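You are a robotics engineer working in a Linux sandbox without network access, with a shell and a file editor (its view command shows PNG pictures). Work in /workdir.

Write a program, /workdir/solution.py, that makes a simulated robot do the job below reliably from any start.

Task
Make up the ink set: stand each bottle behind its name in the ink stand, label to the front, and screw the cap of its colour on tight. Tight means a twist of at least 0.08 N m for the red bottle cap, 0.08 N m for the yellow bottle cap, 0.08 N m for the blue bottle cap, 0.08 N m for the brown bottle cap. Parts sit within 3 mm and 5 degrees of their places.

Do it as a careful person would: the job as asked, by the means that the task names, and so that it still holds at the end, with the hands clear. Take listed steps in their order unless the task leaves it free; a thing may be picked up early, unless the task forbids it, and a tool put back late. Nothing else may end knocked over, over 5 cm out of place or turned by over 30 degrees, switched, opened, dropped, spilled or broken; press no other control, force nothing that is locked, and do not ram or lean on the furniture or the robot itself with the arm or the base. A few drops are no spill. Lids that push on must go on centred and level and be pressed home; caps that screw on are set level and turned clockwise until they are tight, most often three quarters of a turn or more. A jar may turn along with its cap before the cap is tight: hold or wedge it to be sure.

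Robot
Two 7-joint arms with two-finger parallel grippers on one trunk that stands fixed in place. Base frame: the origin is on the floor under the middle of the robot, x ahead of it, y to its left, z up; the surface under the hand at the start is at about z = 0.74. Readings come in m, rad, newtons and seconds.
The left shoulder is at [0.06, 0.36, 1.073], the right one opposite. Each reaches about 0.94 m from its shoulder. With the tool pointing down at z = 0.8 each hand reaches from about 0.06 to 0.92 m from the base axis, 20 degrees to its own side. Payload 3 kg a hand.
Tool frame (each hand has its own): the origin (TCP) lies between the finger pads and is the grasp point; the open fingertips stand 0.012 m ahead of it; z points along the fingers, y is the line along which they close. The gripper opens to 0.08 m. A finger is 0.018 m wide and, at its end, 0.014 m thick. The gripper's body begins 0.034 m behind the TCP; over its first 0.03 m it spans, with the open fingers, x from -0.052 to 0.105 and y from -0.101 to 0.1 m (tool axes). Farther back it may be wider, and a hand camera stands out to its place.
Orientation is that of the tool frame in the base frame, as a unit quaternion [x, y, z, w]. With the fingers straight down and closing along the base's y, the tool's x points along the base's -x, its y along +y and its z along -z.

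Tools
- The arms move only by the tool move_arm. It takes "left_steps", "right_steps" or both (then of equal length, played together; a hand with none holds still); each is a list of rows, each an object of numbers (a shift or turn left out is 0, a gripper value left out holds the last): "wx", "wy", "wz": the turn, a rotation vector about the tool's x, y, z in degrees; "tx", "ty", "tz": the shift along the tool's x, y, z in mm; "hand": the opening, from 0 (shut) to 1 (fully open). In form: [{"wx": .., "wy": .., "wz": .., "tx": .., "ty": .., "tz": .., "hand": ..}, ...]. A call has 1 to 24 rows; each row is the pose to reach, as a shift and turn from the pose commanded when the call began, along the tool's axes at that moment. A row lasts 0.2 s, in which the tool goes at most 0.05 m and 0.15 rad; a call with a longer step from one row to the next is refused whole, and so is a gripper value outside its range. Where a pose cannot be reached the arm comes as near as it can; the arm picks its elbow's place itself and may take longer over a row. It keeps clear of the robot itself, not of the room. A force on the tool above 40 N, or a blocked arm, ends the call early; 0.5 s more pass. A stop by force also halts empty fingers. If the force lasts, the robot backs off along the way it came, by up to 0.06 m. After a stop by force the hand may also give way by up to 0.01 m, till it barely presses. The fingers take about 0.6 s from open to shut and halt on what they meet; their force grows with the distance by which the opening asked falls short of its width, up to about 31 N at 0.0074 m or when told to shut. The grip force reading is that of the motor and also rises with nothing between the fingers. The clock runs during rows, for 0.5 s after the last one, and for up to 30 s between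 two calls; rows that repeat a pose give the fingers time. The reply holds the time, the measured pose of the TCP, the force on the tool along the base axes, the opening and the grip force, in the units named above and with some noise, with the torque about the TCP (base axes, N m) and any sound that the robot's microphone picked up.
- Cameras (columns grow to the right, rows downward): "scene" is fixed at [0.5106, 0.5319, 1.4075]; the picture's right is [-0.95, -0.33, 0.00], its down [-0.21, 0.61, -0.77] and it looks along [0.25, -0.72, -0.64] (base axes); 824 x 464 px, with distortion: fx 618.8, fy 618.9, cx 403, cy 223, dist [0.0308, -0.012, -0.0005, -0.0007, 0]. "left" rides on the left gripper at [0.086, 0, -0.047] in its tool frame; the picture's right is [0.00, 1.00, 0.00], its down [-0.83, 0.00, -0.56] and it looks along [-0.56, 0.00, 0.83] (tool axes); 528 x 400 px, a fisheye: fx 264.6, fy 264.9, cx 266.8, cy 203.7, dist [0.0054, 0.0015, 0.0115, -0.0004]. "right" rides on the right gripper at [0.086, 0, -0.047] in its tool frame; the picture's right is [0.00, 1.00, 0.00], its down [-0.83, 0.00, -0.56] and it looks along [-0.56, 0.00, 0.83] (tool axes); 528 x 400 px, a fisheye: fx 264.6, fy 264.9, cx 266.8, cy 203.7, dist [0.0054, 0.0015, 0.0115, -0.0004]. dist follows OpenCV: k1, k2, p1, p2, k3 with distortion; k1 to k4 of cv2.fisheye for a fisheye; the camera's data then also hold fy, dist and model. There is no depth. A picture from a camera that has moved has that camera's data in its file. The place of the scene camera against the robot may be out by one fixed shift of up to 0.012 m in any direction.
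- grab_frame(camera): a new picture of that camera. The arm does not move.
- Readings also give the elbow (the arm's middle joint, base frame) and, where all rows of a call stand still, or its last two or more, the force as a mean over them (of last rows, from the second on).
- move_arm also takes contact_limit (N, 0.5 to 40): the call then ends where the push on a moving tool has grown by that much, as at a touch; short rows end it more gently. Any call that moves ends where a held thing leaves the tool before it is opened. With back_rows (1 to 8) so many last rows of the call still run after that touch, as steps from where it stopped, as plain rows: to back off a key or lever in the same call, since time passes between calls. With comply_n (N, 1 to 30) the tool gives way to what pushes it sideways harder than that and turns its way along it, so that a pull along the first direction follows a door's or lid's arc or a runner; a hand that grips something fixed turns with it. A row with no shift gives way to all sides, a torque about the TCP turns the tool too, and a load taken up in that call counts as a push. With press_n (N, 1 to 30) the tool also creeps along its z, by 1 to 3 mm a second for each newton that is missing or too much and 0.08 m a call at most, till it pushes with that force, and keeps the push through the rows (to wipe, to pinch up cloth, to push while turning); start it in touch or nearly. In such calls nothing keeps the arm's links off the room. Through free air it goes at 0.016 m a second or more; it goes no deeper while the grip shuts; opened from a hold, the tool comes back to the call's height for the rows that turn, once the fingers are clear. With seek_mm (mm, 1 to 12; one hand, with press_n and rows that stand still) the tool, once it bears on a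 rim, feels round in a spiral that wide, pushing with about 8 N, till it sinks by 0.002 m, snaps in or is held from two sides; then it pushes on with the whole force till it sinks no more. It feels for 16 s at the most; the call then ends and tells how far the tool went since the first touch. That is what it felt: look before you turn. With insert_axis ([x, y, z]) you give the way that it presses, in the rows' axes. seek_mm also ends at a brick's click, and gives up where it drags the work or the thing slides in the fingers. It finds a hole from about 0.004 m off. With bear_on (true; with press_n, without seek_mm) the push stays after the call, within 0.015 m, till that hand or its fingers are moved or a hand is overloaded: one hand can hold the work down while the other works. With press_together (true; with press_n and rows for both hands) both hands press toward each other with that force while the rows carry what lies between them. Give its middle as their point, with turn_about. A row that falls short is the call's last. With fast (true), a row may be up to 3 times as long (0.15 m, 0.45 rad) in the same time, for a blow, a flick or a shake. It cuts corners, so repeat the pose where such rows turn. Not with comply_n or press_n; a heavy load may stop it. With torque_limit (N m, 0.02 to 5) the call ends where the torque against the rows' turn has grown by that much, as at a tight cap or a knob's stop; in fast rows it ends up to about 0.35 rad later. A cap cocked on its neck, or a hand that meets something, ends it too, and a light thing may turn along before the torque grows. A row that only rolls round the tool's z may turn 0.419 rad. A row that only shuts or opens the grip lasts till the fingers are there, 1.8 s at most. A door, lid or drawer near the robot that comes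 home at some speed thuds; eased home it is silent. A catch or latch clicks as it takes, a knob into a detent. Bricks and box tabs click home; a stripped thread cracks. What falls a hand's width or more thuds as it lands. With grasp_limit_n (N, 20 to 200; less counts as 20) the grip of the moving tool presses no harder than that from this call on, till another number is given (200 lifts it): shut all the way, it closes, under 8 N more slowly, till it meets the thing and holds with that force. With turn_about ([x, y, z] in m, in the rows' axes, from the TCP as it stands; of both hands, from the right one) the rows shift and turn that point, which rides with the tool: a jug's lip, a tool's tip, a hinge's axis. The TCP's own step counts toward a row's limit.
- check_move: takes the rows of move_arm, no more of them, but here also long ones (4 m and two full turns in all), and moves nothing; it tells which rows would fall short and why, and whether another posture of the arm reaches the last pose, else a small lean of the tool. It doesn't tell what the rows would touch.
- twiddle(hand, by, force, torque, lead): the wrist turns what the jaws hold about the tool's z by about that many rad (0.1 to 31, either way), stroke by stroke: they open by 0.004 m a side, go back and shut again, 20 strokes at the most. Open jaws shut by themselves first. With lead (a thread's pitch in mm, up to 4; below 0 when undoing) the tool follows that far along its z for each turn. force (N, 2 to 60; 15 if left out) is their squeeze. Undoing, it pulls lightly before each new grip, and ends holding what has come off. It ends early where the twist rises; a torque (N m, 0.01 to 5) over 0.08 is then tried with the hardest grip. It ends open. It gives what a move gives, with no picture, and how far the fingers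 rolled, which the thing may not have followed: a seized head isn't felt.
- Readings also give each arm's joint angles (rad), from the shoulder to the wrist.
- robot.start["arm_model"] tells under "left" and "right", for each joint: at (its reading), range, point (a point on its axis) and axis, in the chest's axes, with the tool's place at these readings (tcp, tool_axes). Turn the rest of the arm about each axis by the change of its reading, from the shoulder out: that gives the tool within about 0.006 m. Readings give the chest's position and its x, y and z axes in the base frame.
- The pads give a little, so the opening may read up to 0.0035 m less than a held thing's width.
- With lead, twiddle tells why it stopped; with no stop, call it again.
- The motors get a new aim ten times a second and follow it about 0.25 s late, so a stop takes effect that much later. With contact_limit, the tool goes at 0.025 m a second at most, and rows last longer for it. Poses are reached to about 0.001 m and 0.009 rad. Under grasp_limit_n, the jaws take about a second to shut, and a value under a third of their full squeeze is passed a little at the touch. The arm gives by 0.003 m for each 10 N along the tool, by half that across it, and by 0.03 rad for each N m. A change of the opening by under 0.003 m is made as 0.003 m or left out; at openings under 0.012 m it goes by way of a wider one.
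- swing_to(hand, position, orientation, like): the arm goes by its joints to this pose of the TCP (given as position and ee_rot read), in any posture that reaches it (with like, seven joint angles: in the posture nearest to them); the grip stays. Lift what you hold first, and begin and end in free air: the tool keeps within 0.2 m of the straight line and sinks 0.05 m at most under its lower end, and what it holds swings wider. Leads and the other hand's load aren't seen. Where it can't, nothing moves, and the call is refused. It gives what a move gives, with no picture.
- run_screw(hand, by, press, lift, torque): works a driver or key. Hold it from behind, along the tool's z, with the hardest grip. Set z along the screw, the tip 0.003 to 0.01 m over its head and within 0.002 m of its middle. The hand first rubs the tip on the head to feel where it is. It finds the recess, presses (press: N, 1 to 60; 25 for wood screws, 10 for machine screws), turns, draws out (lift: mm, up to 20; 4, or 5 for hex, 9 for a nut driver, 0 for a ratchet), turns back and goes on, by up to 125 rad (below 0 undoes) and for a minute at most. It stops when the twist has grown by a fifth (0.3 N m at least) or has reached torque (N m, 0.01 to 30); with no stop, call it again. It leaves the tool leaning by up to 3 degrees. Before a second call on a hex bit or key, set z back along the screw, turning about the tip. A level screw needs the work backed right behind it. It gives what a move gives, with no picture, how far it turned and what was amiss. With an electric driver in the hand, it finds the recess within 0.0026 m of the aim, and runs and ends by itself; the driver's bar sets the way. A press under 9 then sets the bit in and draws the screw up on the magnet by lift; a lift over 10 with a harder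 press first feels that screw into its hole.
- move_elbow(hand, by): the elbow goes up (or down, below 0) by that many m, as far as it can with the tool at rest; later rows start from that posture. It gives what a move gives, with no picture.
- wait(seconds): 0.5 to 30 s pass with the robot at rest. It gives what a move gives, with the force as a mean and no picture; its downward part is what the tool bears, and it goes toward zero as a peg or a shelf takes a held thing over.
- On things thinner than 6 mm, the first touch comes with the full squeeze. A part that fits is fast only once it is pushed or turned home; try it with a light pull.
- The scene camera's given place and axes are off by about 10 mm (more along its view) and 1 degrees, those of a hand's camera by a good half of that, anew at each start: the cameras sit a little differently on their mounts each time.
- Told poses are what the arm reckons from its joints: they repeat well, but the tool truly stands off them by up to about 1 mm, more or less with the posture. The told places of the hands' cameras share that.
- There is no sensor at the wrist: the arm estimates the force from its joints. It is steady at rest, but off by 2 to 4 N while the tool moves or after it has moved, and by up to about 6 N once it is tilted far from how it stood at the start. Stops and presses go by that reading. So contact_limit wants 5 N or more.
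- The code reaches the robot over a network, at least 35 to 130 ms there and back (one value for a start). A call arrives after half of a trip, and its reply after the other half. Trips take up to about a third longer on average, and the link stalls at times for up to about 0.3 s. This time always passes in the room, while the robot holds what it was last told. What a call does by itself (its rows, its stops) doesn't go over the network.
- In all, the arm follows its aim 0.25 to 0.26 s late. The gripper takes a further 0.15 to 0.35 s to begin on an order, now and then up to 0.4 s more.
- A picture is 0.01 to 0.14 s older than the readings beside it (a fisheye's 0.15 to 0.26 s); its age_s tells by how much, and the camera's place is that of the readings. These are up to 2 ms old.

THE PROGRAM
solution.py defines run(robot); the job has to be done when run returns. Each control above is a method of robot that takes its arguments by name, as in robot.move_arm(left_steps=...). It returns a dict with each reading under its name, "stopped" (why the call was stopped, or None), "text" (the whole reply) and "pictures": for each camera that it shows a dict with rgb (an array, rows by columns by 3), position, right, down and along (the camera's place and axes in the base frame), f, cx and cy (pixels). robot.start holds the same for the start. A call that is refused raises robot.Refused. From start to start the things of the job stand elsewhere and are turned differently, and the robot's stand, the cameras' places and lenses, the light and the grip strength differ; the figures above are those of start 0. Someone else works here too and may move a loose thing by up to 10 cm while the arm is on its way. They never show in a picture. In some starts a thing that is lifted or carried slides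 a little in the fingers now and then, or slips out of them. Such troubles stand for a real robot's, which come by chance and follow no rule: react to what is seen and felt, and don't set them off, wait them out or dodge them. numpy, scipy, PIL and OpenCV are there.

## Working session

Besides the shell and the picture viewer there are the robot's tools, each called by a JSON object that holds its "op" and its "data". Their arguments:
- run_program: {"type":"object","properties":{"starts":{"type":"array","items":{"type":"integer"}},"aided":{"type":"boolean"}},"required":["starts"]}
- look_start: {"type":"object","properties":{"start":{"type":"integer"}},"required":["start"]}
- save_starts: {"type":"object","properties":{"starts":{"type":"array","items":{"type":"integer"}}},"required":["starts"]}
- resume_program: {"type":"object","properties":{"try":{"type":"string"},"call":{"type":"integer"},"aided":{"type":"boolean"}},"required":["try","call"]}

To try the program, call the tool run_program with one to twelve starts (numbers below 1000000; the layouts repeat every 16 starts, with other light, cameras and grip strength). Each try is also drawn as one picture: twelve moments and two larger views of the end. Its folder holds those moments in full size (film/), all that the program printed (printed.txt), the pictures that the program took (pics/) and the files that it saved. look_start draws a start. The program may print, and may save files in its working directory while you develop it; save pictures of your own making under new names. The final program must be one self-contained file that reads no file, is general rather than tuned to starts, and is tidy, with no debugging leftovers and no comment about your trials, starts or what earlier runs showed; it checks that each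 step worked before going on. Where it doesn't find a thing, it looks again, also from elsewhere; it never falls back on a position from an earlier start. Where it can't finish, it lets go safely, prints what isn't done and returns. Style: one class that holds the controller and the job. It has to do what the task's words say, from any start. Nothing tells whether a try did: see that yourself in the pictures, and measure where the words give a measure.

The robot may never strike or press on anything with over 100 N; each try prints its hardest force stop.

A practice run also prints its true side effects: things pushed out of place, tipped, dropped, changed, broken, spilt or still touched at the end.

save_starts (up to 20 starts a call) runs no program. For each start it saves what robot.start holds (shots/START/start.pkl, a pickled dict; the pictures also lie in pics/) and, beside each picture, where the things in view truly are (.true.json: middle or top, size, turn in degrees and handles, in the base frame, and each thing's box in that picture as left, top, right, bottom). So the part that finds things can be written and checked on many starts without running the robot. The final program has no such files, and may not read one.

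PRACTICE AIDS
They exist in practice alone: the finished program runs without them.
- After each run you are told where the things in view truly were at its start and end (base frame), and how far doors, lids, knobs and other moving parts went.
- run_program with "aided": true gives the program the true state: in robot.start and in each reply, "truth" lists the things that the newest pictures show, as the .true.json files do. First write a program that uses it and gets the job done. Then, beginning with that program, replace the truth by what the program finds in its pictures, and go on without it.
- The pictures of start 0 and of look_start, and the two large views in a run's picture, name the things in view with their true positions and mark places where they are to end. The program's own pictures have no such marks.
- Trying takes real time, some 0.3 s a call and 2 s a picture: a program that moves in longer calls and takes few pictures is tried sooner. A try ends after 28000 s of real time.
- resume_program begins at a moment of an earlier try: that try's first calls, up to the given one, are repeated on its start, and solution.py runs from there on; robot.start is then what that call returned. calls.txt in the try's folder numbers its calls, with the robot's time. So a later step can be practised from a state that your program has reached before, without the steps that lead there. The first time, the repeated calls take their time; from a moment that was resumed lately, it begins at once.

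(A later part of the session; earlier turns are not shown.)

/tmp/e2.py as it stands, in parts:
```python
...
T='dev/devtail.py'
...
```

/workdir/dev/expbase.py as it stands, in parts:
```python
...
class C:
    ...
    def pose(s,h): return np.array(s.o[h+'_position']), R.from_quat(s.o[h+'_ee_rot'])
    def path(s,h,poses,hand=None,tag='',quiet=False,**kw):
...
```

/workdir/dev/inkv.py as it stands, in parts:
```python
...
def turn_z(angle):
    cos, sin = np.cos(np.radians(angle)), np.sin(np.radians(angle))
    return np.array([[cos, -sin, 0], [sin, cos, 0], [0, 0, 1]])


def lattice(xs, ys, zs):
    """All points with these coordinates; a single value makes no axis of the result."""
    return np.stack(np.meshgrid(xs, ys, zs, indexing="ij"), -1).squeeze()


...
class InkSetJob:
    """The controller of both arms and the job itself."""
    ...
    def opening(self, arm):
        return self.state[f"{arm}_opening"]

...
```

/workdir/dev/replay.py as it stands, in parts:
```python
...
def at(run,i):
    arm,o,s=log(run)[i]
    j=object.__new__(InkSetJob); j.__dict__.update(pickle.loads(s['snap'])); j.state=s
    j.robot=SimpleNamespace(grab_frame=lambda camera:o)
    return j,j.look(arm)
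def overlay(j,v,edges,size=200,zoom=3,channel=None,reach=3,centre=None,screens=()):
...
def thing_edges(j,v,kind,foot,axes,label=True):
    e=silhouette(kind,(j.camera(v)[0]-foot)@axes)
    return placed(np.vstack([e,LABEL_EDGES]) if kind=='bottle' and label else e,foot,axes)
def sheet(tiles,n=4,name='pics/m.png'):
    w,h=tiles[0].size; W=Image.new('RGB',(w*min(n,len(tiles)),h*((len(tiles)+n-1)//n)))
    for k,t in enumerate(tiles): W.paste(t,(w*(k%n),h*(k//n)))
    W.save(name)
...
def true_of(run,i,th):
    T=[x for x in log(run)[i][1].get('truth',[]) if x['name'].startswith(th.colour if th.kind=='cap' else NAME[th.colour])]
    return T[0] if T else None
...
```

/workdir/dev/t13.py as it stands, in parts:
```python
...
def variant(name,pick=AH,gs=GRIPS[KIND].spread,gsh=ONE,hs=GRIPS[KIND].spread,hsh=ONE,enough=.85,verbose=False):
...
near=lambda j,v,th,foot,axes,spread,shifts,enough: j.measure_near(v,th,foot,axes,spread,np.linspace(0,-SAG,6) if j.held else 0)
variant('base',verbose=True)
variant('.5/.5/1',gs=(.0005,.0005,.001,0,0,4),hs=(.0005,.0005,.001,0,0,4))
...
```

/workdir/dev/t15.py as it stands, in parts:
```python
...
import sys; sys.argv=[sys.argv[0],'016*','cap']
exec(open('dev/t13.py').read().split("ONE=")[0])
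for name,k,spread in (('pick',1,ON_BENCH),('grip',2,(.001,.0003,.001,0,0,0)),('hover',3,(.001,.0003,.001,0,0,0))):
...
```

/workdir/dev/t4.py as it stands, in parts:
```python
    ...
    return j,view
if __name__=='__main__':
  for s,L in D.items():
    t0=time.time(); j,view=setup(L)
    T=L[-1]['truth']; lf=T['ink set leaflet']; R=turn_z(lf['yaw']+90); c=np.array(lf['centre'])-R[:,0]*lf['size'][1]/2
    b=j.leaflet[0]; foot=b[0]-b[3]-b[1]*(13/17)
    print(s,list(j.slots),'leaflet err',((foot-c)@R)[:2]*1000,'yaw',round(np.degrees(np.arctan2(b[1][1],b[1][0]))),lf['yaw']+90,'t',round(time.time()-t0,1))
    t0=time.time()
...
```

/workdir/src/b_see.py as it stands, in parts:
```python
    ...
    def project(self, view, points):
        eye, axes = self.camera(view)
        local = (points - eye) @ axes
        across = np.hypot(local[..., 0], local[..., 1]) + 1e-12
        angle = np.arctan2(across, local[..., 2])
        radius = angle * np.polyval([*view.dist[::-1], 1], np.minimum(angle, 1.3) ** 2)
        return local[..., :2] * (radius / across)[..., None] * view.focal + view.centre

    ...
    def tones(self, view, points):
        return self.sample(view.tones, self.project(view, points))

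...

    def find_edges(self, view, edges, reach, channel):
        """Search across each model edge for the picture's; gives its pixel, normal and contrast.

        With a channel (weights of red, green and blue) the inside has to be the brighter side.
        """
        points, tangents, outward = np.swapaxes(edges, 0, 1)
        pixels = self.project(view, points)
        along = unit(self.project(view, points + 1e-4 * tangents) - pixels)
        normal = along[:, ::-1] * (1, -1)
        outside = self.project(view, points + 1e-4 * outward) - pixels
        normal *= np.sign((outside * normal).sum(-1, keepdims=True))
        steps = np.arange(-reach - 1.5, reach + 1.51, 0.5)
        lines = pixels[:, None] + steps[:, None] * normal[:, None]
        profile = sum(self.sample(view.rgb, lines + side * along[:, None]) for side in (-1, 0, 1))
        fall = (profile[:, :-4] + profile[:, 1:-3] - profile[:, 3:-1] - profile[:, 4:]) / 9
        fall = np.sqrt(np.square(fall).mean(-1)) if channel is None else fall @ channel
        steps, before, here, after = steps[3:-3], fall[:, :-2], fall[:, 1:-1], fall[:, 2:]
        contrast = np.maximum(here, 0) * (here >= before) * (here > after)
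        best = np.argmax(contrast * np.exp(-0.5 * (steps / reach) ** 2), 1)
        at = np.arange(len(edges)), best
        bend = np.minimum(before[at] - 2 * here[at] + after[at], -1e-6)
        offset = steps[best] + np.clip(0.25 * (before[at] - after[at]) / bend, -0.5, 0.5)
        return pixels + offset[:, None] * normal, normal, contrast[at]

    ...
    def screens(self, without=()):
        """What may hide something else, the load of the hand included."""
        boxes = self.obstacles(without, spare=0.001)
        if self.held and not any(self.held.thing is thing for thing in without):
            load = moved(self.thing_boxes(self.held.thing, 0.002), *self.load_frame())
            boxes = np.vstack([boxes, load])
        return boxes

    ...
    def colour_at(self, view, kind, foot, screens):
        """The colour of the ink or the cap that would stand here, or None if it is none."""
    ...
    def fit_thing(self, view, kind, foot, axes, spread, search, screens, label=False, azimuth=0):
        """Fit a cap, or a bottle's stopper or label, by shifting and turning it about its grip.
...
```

```bash
cd /workdir && python - <<'E'
s=open('dev/t13.py').read(); s=s[:s.index("variant('base'")]+"""if __name__=='__main__':
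  variant('base',verbose=True)
  variant('z.5 / .5',gs=(.002,.0007,.0005,0,0,4),hs=(.0005,.0007,.0005,0,0,4))
  variant('z.3 / .3',gs=(.001,.0007,.0003,0,0,4),hs=(.0003,.0007,.0003,0,0,4))
  variant('.5 .5',gs=(.0005,.0007,.0005,0,0,4),hs=(.0005,.0007,.001,0,0,4))
"""; open('dev/t13.py','w').write(s)
E
python dev/t13.py '017*' bottle; python dev/t13.py '017*' cap
```

```text
start61 27 brown [8. 0.] [-1.5 -0.1  0. ] [-0.7  0.2  0. ] [-0.5  0.3  0.2] [1.1 1.1 1.8] [0.8 1.  1.4] 1.00 0.98 1.00
start62 15 yellow [-0.  0.] [ 0.3 -0.4  0. ] [ 0.7 -0.3  0. ] [-0.  -0.6  1.3] [-1.  -0.2  0.9] [-1.6  0.4  0.9] 1.00 1.00 1.00
start62 28 red [8. 0.] [-1.   0.4  0. ] [-1.   0.7  0. ] [-0.7  0.5 -0.1] [-0.5 -0.1  2. ] [-0.9  0.   0.1] 1.00 1.00 1.00
start63 39 brown [15.  0.] [-1.1  1.5  0. ] [-0.4  1.4  0. ] [-1.2  1.3  0.3] [ 2.2  0.1 13.6] [ 0.4 -0.1 -0.3] 1.00 1.00 0.98
start64 33 yellow [15.  0.] [-0.8  0.1 -0. ] [-0.8  0.7 -0. ] [-0.7  0.7  0.1] [-0.3 -0.1  2.6] [-0.6  0.   0.6] 1.00 1.00 1.00
start66 20 blue [21.  0.] [-1.2  0.1  0. ] [-0.9  0.5  0. ] [-0.3 -0.4 -0. ] [-1.  -0.6  1.7] [-0.4 -0.5  1. ] 1.00 1.00 0.93
start71 30 red [8. 0.] [ 0.5 -0.4  0. ] [ 1.2 -0.5  0. ] [ 0.7 -1.1  0.9] [-1.1  0.2  0.5] [-1.6  0.2  0.4] 1.00 1.00 1.00
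start76 38 blue [39.  0.] [1.1 2.5 0. ] [0.7 1.9 0. ] [1.5 1.6 0.7] [ 1.5 -1.   0.9] [ 1.5 -0.9  0.9] 1.00 0.98 0.98
start92 15 red [21.  0.] [-1.2 -0.3  0. ] [-0.4 -0.1  0. ] [-0.4 -0.1  0.2] [-0.3 -0.4  1.6] [ 0.1 -0.3 -0. ] 1.00 1.00 1.00
base 48
    note [0.1 0.1 0. ] sd [0.86, 0.77, 0.0] max [2.1 2.5 0. ]
    pick [0.2 0.1 0. ] sd [0.76, 0.74, 0.0] max [1.7 1.9 0. ]
    grip [-0.   0.1  0.4] sd [0.64, 0.7, 0.34] max [1.5 1.8 1.3]
    kept [-0.2 -0.1  0.9] sd [0.72, 0.59, 1.96] max [ 2.2  1.2 13.6]
    fresh [-0.3 -0.1  0.4] sd [0.69, 0.57, 0.47] max [1.6 1.2 1.5]
z.5 / .5 48
    grip [0.3 0.1 0.1] sd [0.78, 0.7, 0.15] max [1.9 1.8 0.7]
    kept [ 0.1 -0.1  0.6] sd [0.76, 0.61, 1.99] max [ 2.4  1.3 13.4]
    fresh [-0.1 -0.1  0.3] sd [0.74, 0.58, 0.53] max [1.8 1.3 1.5]
z.3 / .3 48
    grip [0.3 0.1 0.1] sd [0.86, 0.69, 0.1] max [2.2 1.8 0.5]
    kept [ 0.2 -0.1  0.6] sd [0.81, 0.6, 2.0] max [ 2.5  1.3 13.4]
    fresh [ 0.1 -0.1  0.1] sd [0.72, 0.58, 0.54] max [2.1 1.4 1.5]
.5 .5 48
    grip [0.2 0.1 0.2] sd [0.8, 0.69, 0.18] max [1.8 1.8 0.7]
    kept [ 0.  -0.1  0.7] sd [0.78, 0.59, 1.97] max [ 2.7  1.3 13.2]
    fresh [-0.1 -0.   0.3] sd [0.67, 0.59, 0.5] max [1.7 1.3 1.4]
start62 42 yellow [8. 0.] [ 1.9 -0.2  0. ] [ 1.5 -0.4  0. ] [1.1 0.2 0.1] [ 0.1 -0.2  1.6] [-0.2 -0.7  0.3] 0.78 0.83 0.95
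start63 56 blue [8. 0.] [ 1.3 -0.9  0. ] [ 1.5 -0.9  0. ] [ 1.6 -0.1  0.2] [ 2.1 -1.1  0.6] [ 1.5 -1.3  0.6] 0.94 0.88 0.98
start64 65 red [21.  0.] [-0.  0. -0.] [0.7 0.1 0. ] [-0.4  0.1  0.3] [-0.4  0.6  2.3] [-0.7  0.8  0.2] 1.00 0.95 0.93
start66 62 blue [21.  0.] [ 0.9 -0.8 -0. ] [ 2.2 -1.5  0. ] [ 2.4 -0.3  0.3] [ 3.4 -1.1 -0.4] [ 3.1 -1.5 -0.4] 0.82 0.81 0.89
start69 42 brown [0. 0.] [-0.9  0.3 -0. ] [-0.5  0.4 -0. ] [-0.2  0.2  0.6] [0.9 0.5 2.1] [0.2 0.1 0.3] 0.72 0.96 0.90
start69 48 blue [8. 0.] [-0.3 -0.   0. ] [ 0.7 -0.2  0. ] [ 0.7  0.3 -0.1] [ 0.7 -0.8  2.4] [ 0.3 -0.2  0.3] 0.78 0.71 0.76
start73 52 brown [0. 0.] [ 0.   0.2 -0. ] [ 0.1 -0.2 -0. ] [ 0.4 -0.  -0.2] [0.4 0.3 2.5] [-0.   0.5  1.1] 0.84 0.81 0.81
start76 52 blue [  39. -180.] [-0.5 -1.5 -0. ] [-0.4  0.1  0. ] [-0.5  0.5  0.2] [-1.7  0.2 -0.3] [-1.4 -0.1 -0.1] 0.72 0.68 0.84
start92 77 brown [  27. -180.] [-0.4  1.5  0. ] [-0.5  1.3  0. ] [0.7 0.8 1.6] [ 1.8 -0.4  2. ] [ 0.9 -0.1  1.7] 0.78 0.50 0.79
base 47
    note [ 0.3  0.1 -0. ] sd [0.73, 0.85, 0.0] max [1.9 3.  0. ]
    pick [0.5 0.1 0. ] sd [0.84, 0.83, 0.0] max [2.2 2.9 0. ]
    grip [0.4 0.3 0.2] sd [0.74, 0.66, 0.33] max [2.4 2.3 1.6]
    kept [ 0.3 -0.   0.4] sd [0.92, 0.52, 0.79] max [3.4 1.1 2.5]
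    fresh [ 0.2 -0.   0.2] sd [0.79, 0.52, 0.45] max [3.1 1.5 1.7]
z.5 / .5 47
    grip [0.5 0.3 0.1] sd [0.89, 0.67, 0.26] max [2.8 2.3 1.1]
    kept [ 0.4 -0.   0.3] sd [1.03, 0.51, 0.78] max [3.9 1.2 2.5]
    fresh [ 0.3 -0.   0.1] sd [0.96, 0.53, 0.47] max [3.8 1.5 1.5]
z.3 / .3 47
    grip [0.6 0.3 0. ] sd [0.96, 0.67, 0.25] max [2.8 2.3 1. ]
    kept [ 0.5 -0.   0.3] sd [1.05, 0.51, 0.8] max [3.8 1.2 2.6]
    fresh [ 0.4 -0.   0.1] sd [1.2, 0.52, 0.65] max [3.8 1.5 2.4]
.5 .5 47
    grip [0.5 0.3 0.1] sd [0.83, 0.66, 0.24] max [2.5 2.2 0.8]
    kept [ 0.4 -0.   0.3] sd [0.93, 0.51, 0.77] max [3.5 1.2 2.6]
    fresh [ 0.3 -0.   0.1] sd [0.87, 0.52, 0.41] max [3.4 1.5 1.1]
```

```bash
cd /workdir && cat > dev/r11.py <<'E'
import sys; sys.path.insert(0,'dev')
from replay import *
tiles=[]
for spec in sys.argv[1:]:
    run,k,kind,col=spec.split(':'); k=int(k)
    j,v=at(run,k); th=j.things[kind,col]; T=true_of(run,k,th)
    sc=j.screens(without=[th,j.things['bottle',th.colour]])
    tf=np.array(T['centre'])-(0,0,.008 if kind=='cap' else .035); ax=turn_z(T['yaw']+90)
    fit=j.fit_thing(v,kind,tf,ax,(.003,.003,0,0,0,4),.003,sc,kind=='bottle',j.pose[v.arm][3])
    c=j.project(v,tf+(0,0,.008 if kind=='cap' else .04))
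    tiles.append(overlay(j,v,thing_edges(j,v,kind,fit.foot,fit.axes),size=130,zoom=3,centre=c,screens=sc,reach=2))
    across = np.linspace(-0.009, 0.009, 6); ins=tf+lattice(across,across,np.linspace(.002,.014,6))
    print(spec,j.pose[v.arm][3:],(fit.foot-tf)@turn_z(j.pose[v.arm][3])*1000,fit.count,'%.2f'%fit.share,j.colour_at(v,kind,fit.foot,sc),j.tones(v,ins).reshape(-1,3).mean(0),j.grey[v.arm])
sheet(tiles,4)
E
python dev/r11.py 017_start76:{74,76,77,78,82,83}:cap:brown 017_start92:{65,66,75,76}:cap:brown 017_start59:{17:bottle:yellow,21:bottle:brown}
```

```text
017_start76:74:cap:brown [  20.   33. -180.] [-0.65 -0.34  0.  ] 18 0.36 brown [-0.59  0.3   0.19] [84.   81.55 77.75]
017_start76:76:cap:brown [21.27  0.    0.  ] [ 0.48 -0.38  0.  ] 48 0.96 brown [-0.68  0.31  0.22] [110.89 108.31 103.67]
017_start76:77:cap:brown [  20.   33. -180.] [-0.73 -0.45  0.  ] 26 0.52 brown [-0.58  0.3   0.19] [77.   74.97 70.88]
017_start76:78:cap:brown [  20.   33. -180.] [ 0.22 -0.96  0.  ] 18 0.36 brown [-0.54  0.25  0.13] [80.56 78.19 73.16]
017_start76:82:cap:brown [  20.   33. -180.] [-0.7  -0.38  0.  ] 28 0.56 brown [-0.54  0.24  0.13] [92.09 89.59 84.06]
017_start76:83:cap:brown [  20.   33. -180.] [ 0.   -0.13 -0.  ] 20 0.40 brown [-0.58  0.21  0.09] [78.46 76.32 70.51]
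017_start92:65:cap:brown [  20.   27. -180.] [-0.8   1.56  0.  ] 31 0.62 brown [-0.67  0.28  0.2 ] [97.42 91.95 86.42]
017_start92:66:cap:brown [  20.   27. -180.] [-1.41  1.61 -0.  ] 28 0.67 brown [-0.82  0.29  0.19] [86.92 82.89 76.5 ]
017_start92:75:cap:brown [  20.   27. -180.] [-0.55  1.31  0.  ] 39 0.78 brown [-0.67  0.29  0.22] [95.7  91.09 86.  ]
017_start92:76:cap:brown [  20.   27. -180.] [-0.93  1.23  0.  ] 28 0.65 brown [-0.81  0.29  0.2 ] [89.27 85.47 79.64]
017_start59:17:bottle:yellow [-168.49    0.      0.  ] [ 0.54 -0.23  0.  ] 44 1.00 yellow [-0.43  0.14  0.47] [100.45  94.55  91.64]
017_start59:21:bottle:brown [-18.79   8.     0.  ] [ 0.36 -0.66 -0.  ] 22 1.00 brown [-0.84  0.21  0.26] [110.46 104.06 100.12]
```

View /workdir/pics/m.png

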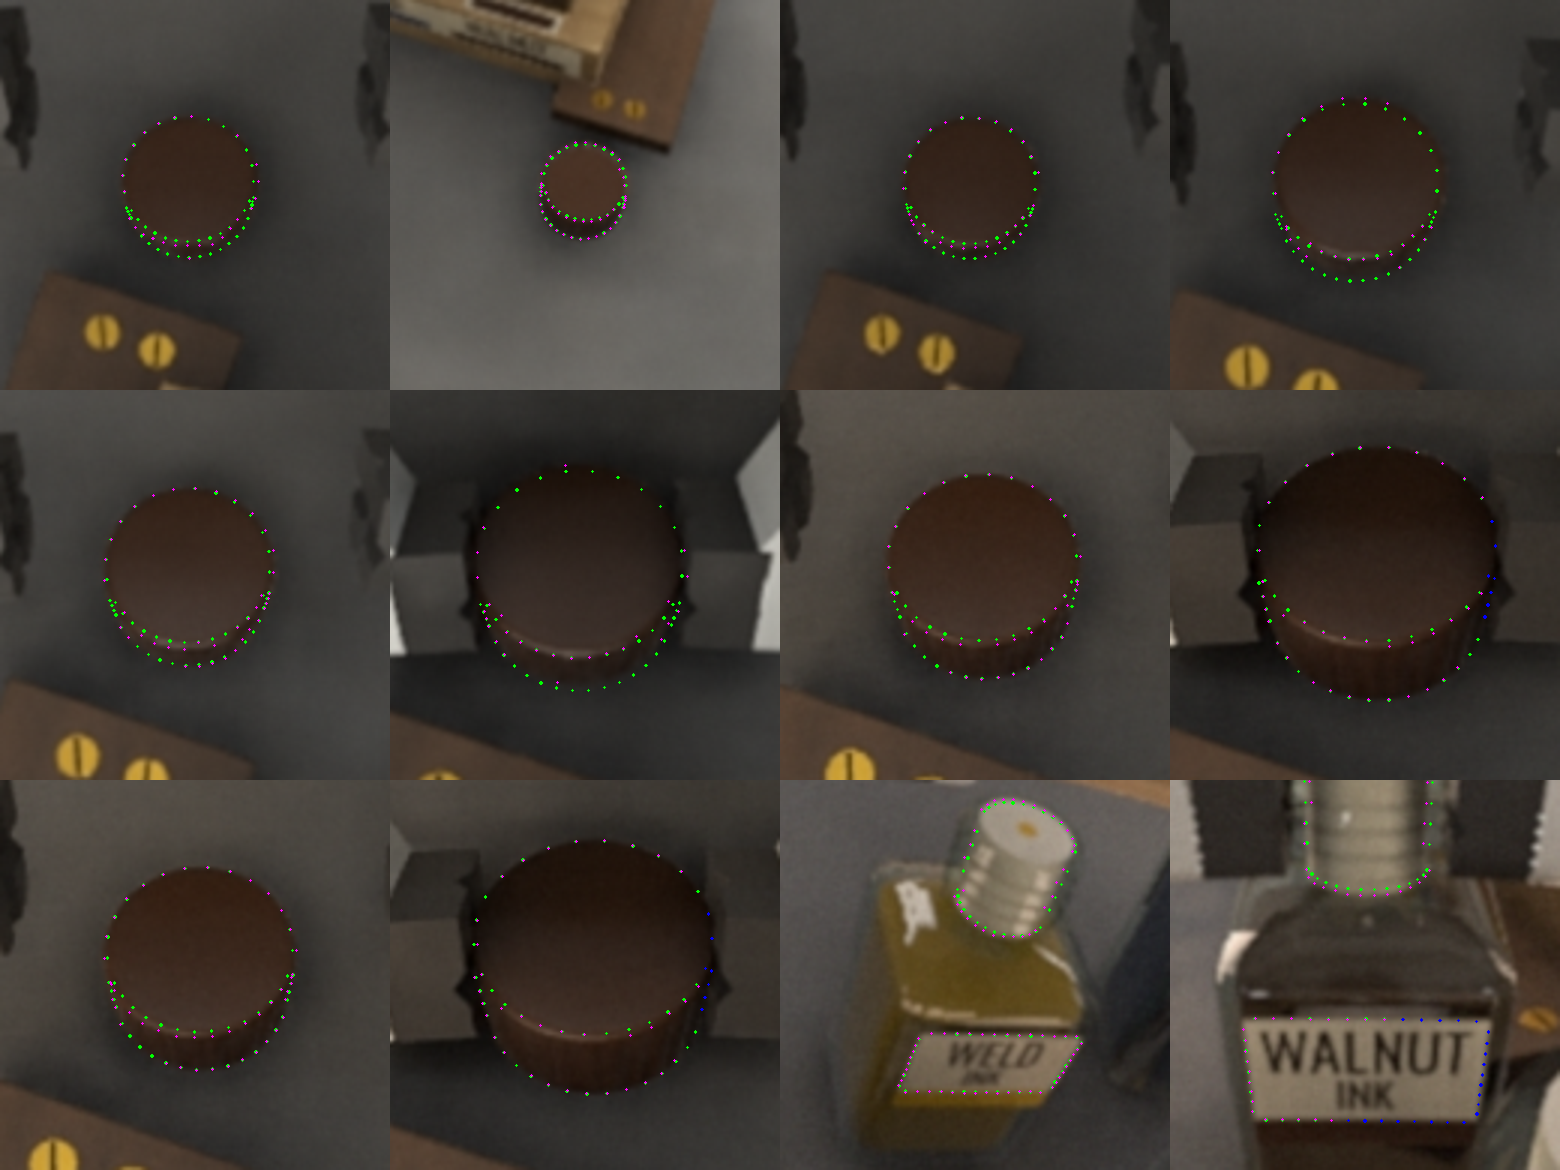

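```bash
cd /workdir && cut -c1-200 runs/017_start59/trace.txt | sed -n 4,32p; cat > dev/t17.py <<'E'
import sys; sys.argv=[sys.argv[0],'01[67]*','cap']
exec(open('dev/t13.py').read().split("ONE=")[0])
import inspect,textwrap
extra=[]
for run,ks in (('017_start76',(74,77,78,82,83,86,89)),('017_start92',(65,66))):
    for k in ks:
        j,v=at(run,k); j.robot=None; extra.append((j,v,true_of(run,k,j.things['cap','brown']),None))
src=textwrap.dedent(inspect.getsource(InkSetJob.find_edges))
def patch(g,ref,power):
    s=src.replace("fall = np.sqrt(np.square(fall).mean(-1)) if channel is None else fall @ channel",
     f"""
    if channel is None:
        m=fall.mean(-1); fall=np.sqrt(m**2+{g}**2*np.square(fall-m[...,None]).mean(-1))*np.maximum({ref}/(profile.mean((1,2))/3+10),1)[:,None]**{power}
    else: fall=fall@channel""".lstrip())
    d=dict(vars(inkv)); exec(s,d); InkSetJob.find_edges=d['find_edges']
rng=np.random.default_rng(0)
for p in [(1,1,1),(2,1,1),(3,1,1),(1,100,1),(2,100,1),(3,100,1),(2,100,.5),(3,100,.5),(4,100,.5)]:
    patch(*p); rows=[]; false=[]; hard=[]
    for run,i,key,seq in C+[(0,0,('cap','brown'),extra)]:
        row=[]
        for j,v,T,S in seq:
            th=j.things[key]; tf=np.array(T['centre'])-(0,0,.008); sc=j.screens(without=[th,j.things['bottle',key[1]]]); F=turn_z(j.pose[v.arm][3])
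            sp=(.003,.003,0,0,0,0) if j.opening(v.arm)>.03 else (.002,.001,.002,0,0,0)
            f=j.fit_thing(v,'cap',tf,np.eye(3),sp,.003,sc,False,j.pose[v.arm][3])
            row.append((f.share*100,*((f.foot-tf)@F*1000)))
            if i%3==0: false.append(100*j.fit_thing(v,'cap',tf+F@(.012*rng.choice([-1,1,3]),.01*rng.normal(),0),np.eye(3),sp,.003,sc,False,j.pose[v.arm][3]).share)
        if run: rows.append(row)
        else: hard=np.array(row)[:,0]
    r=np.array(rows); print(p,*[f"| {np.percentile(r[:,k,0],[0,10,50]).astype(int)} s{r[:,k,1].std():.2f}" for k in range(4)],'hard',hard.astype(int),'false',np.percentile(false,[50,90,100]).astype(int))
E
python dev/t17.py
```

```text
  66.9  NOTE view0 red bottle None -> [691. 358. 740.] None
  66.9  NOTE view0 yellow bottle None -> [700.3 140.5 740. ] None
  66.9  NOTE view0 blue bottle None -> [659.9 252.6 740. ] None
  66.9  NOTE view0 brown bottle None -> [725.  248.6 740. ] None
  66.9  NOTE view0 yellow cap None -> [665.7  36.2 740. ] None
  66.9  NOTE view0 brown cap None -> [626.9 -23.7 740. ] None
  66.9  NOTE view1 red cap None -> [ 640.2 -197.4  740. ] None
  66.9  NOTE view1 blue cap None -> [ 720.8 -121.1  740. ] None
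  72.2  LOOK_FROM left [691.  358.  865.   89.8   0.    0. ] = None 
  76.2   NOTE view11 red bottle [692.3 358.9 740. ] -> [691.6 359.2 740. ] -20.0533
  76.2   NOTE view11 blue bottle [660.6 252.6 740. ] -> [660.2 254.3 740. ] -2.1142
  76.2  LOOK_FROM left [692.3 358.9 865.   -0.1   0.    0. ] = None 
  79.9  LOOK_FROM left [700.3 141.  865.   71.1   0.    0. ] = None 
  83.9   NOTE view13 brown bottle [726.1 247.8 740. ] -> [723.7 248.8 740. ] -18.7925
  83.9  LOOK_FROM left [700.5 141.4 865.  -18.8   0.    0. ] = None 
  88.0  LOOK_FROM left [ 699.7  141.6  865.  -108.9    0.     0. ] = None 
  92.1   NOTE view15 yellow bottle [700.2 141.7 740. ] -> [700.  141.6 740. ] -168.4888
  92.1  LOOK_FROM left [ 700.2  141.7  865.  -198.8    0.     0. ] = None 
  92.1  PLAN (red bottle,yellow bottle,blue bottle,brown bottle) = plan(yellow bottle left home [ 700.   141.6  808.5 -168.5    0.     0. ] -> [780.1 105.3 816.5   0.1   0.    0. ]) cpu 0.1
  98.6   measure view17 yellow bottle None
  98.6   measure_best view17 yellow bottle None
  98.6  PICK = False 
 100.2  NOTE view18 yellow bottle None -> [688.2 190.6 740. ] -168.6337
 100.2  PLAN (red bottle,yellow bottle,blue bottle,brown bottle) = plan(brown bottle left home [724.  249.3 809.6 -18.8   8.    0. ] -> [780.3   1.3 817.6   0.1   8.    0. ]) cpu 0.1
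 110.2   measure view20 brown bottle fit([724.6 249.3 740. ] h-18.2 tilt[0. 0.] n44 1.00)
 113.7   measure view21 brown bottle fit([724.5 249.2 739.7] h-19.1 tilt[-0. -0.] n22 1.00)
 113.7  PICK = True 
 119.8  measure view22 brown bottle fit([780.1   2.2 785. ] h0.5 tilt[-0.4 -0.3] n37 0.84)
 119.8  measure view22 brown bottle fit([780.    2.1 786.3] h0.9 tilt[-1.8 -0.3] n43 0.98)
(1, 1, 1) | [66 72 82] s0.71 | [50 72 84] s0.78 | [54 72 86] s0.55 | [65 76 90] s0.58 hard [36 52 36 56 40 20 32 62 52] false [10 28 65]
(2, 1, 1) | [62 72 80] s0.73 | [66 72 84] s0.79 | [55 74 88] s0.53 | [66 79 91] s0.59 hard [72 78 68 72 42 70 64 82 56] false [ 8 29 64]
(3, 1, 1) | [64 72 78] s0.73 | [68 72 84] s0.79 | [67 75 91] s0.54 | [64 80 93] s0.60 hard [74 76 74 72 62 74 68 80 55] false [13 27 64]
(1, 100, 1) | [66 74 84] s0.72 | [62 74 84] s0.79 | [67 76 88] s0.58 | [65 77 90] s0.58 hard [80 80 76 74 72 70 70 84 56] false [12 32 50]
(2, 100, 1) | [62 72 80] s0.73 | [68 72 84] s0.79 | [71 76 90] s0.54 | [66 81 91] s0.59 hard [76 80 82 74 78 74 74 84 56] false [12 30 52]
(3, 100, 1) | [64 72 78] s0.73 | [70 72 84] s0.79 | [68 76 92] s0.54 | [64 80 93] s0.60 hard [74 76 76 74 84 74 68 82 59] false [16 34 61]
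(2, 100, 0.5) | [62 72 80] s0.73 | [68 72 84] s0.79 | [71 76 90] s0.54 | [66 81 91] s0.59 hard [74 80 78 74 78 74 74 82 56] false [13 36 68]
(3, 100, 0.5) | [64 72 78] s0.73 | [70 72 84] s0.79 | [68 76 92] s0.54 | [64 80 93] s0.60 hard [74 76 76 74 80 76 68 82 58] false [12 33 64]
(4, 100, 0.5) | [57 72 76] s0.72 | [66 72 82] s0.79 | [55 76 92] s0.51 | [63 80 93] s0.60 hard [76 74 74 74 84 72 70 78 60] false [16 35 52]
```

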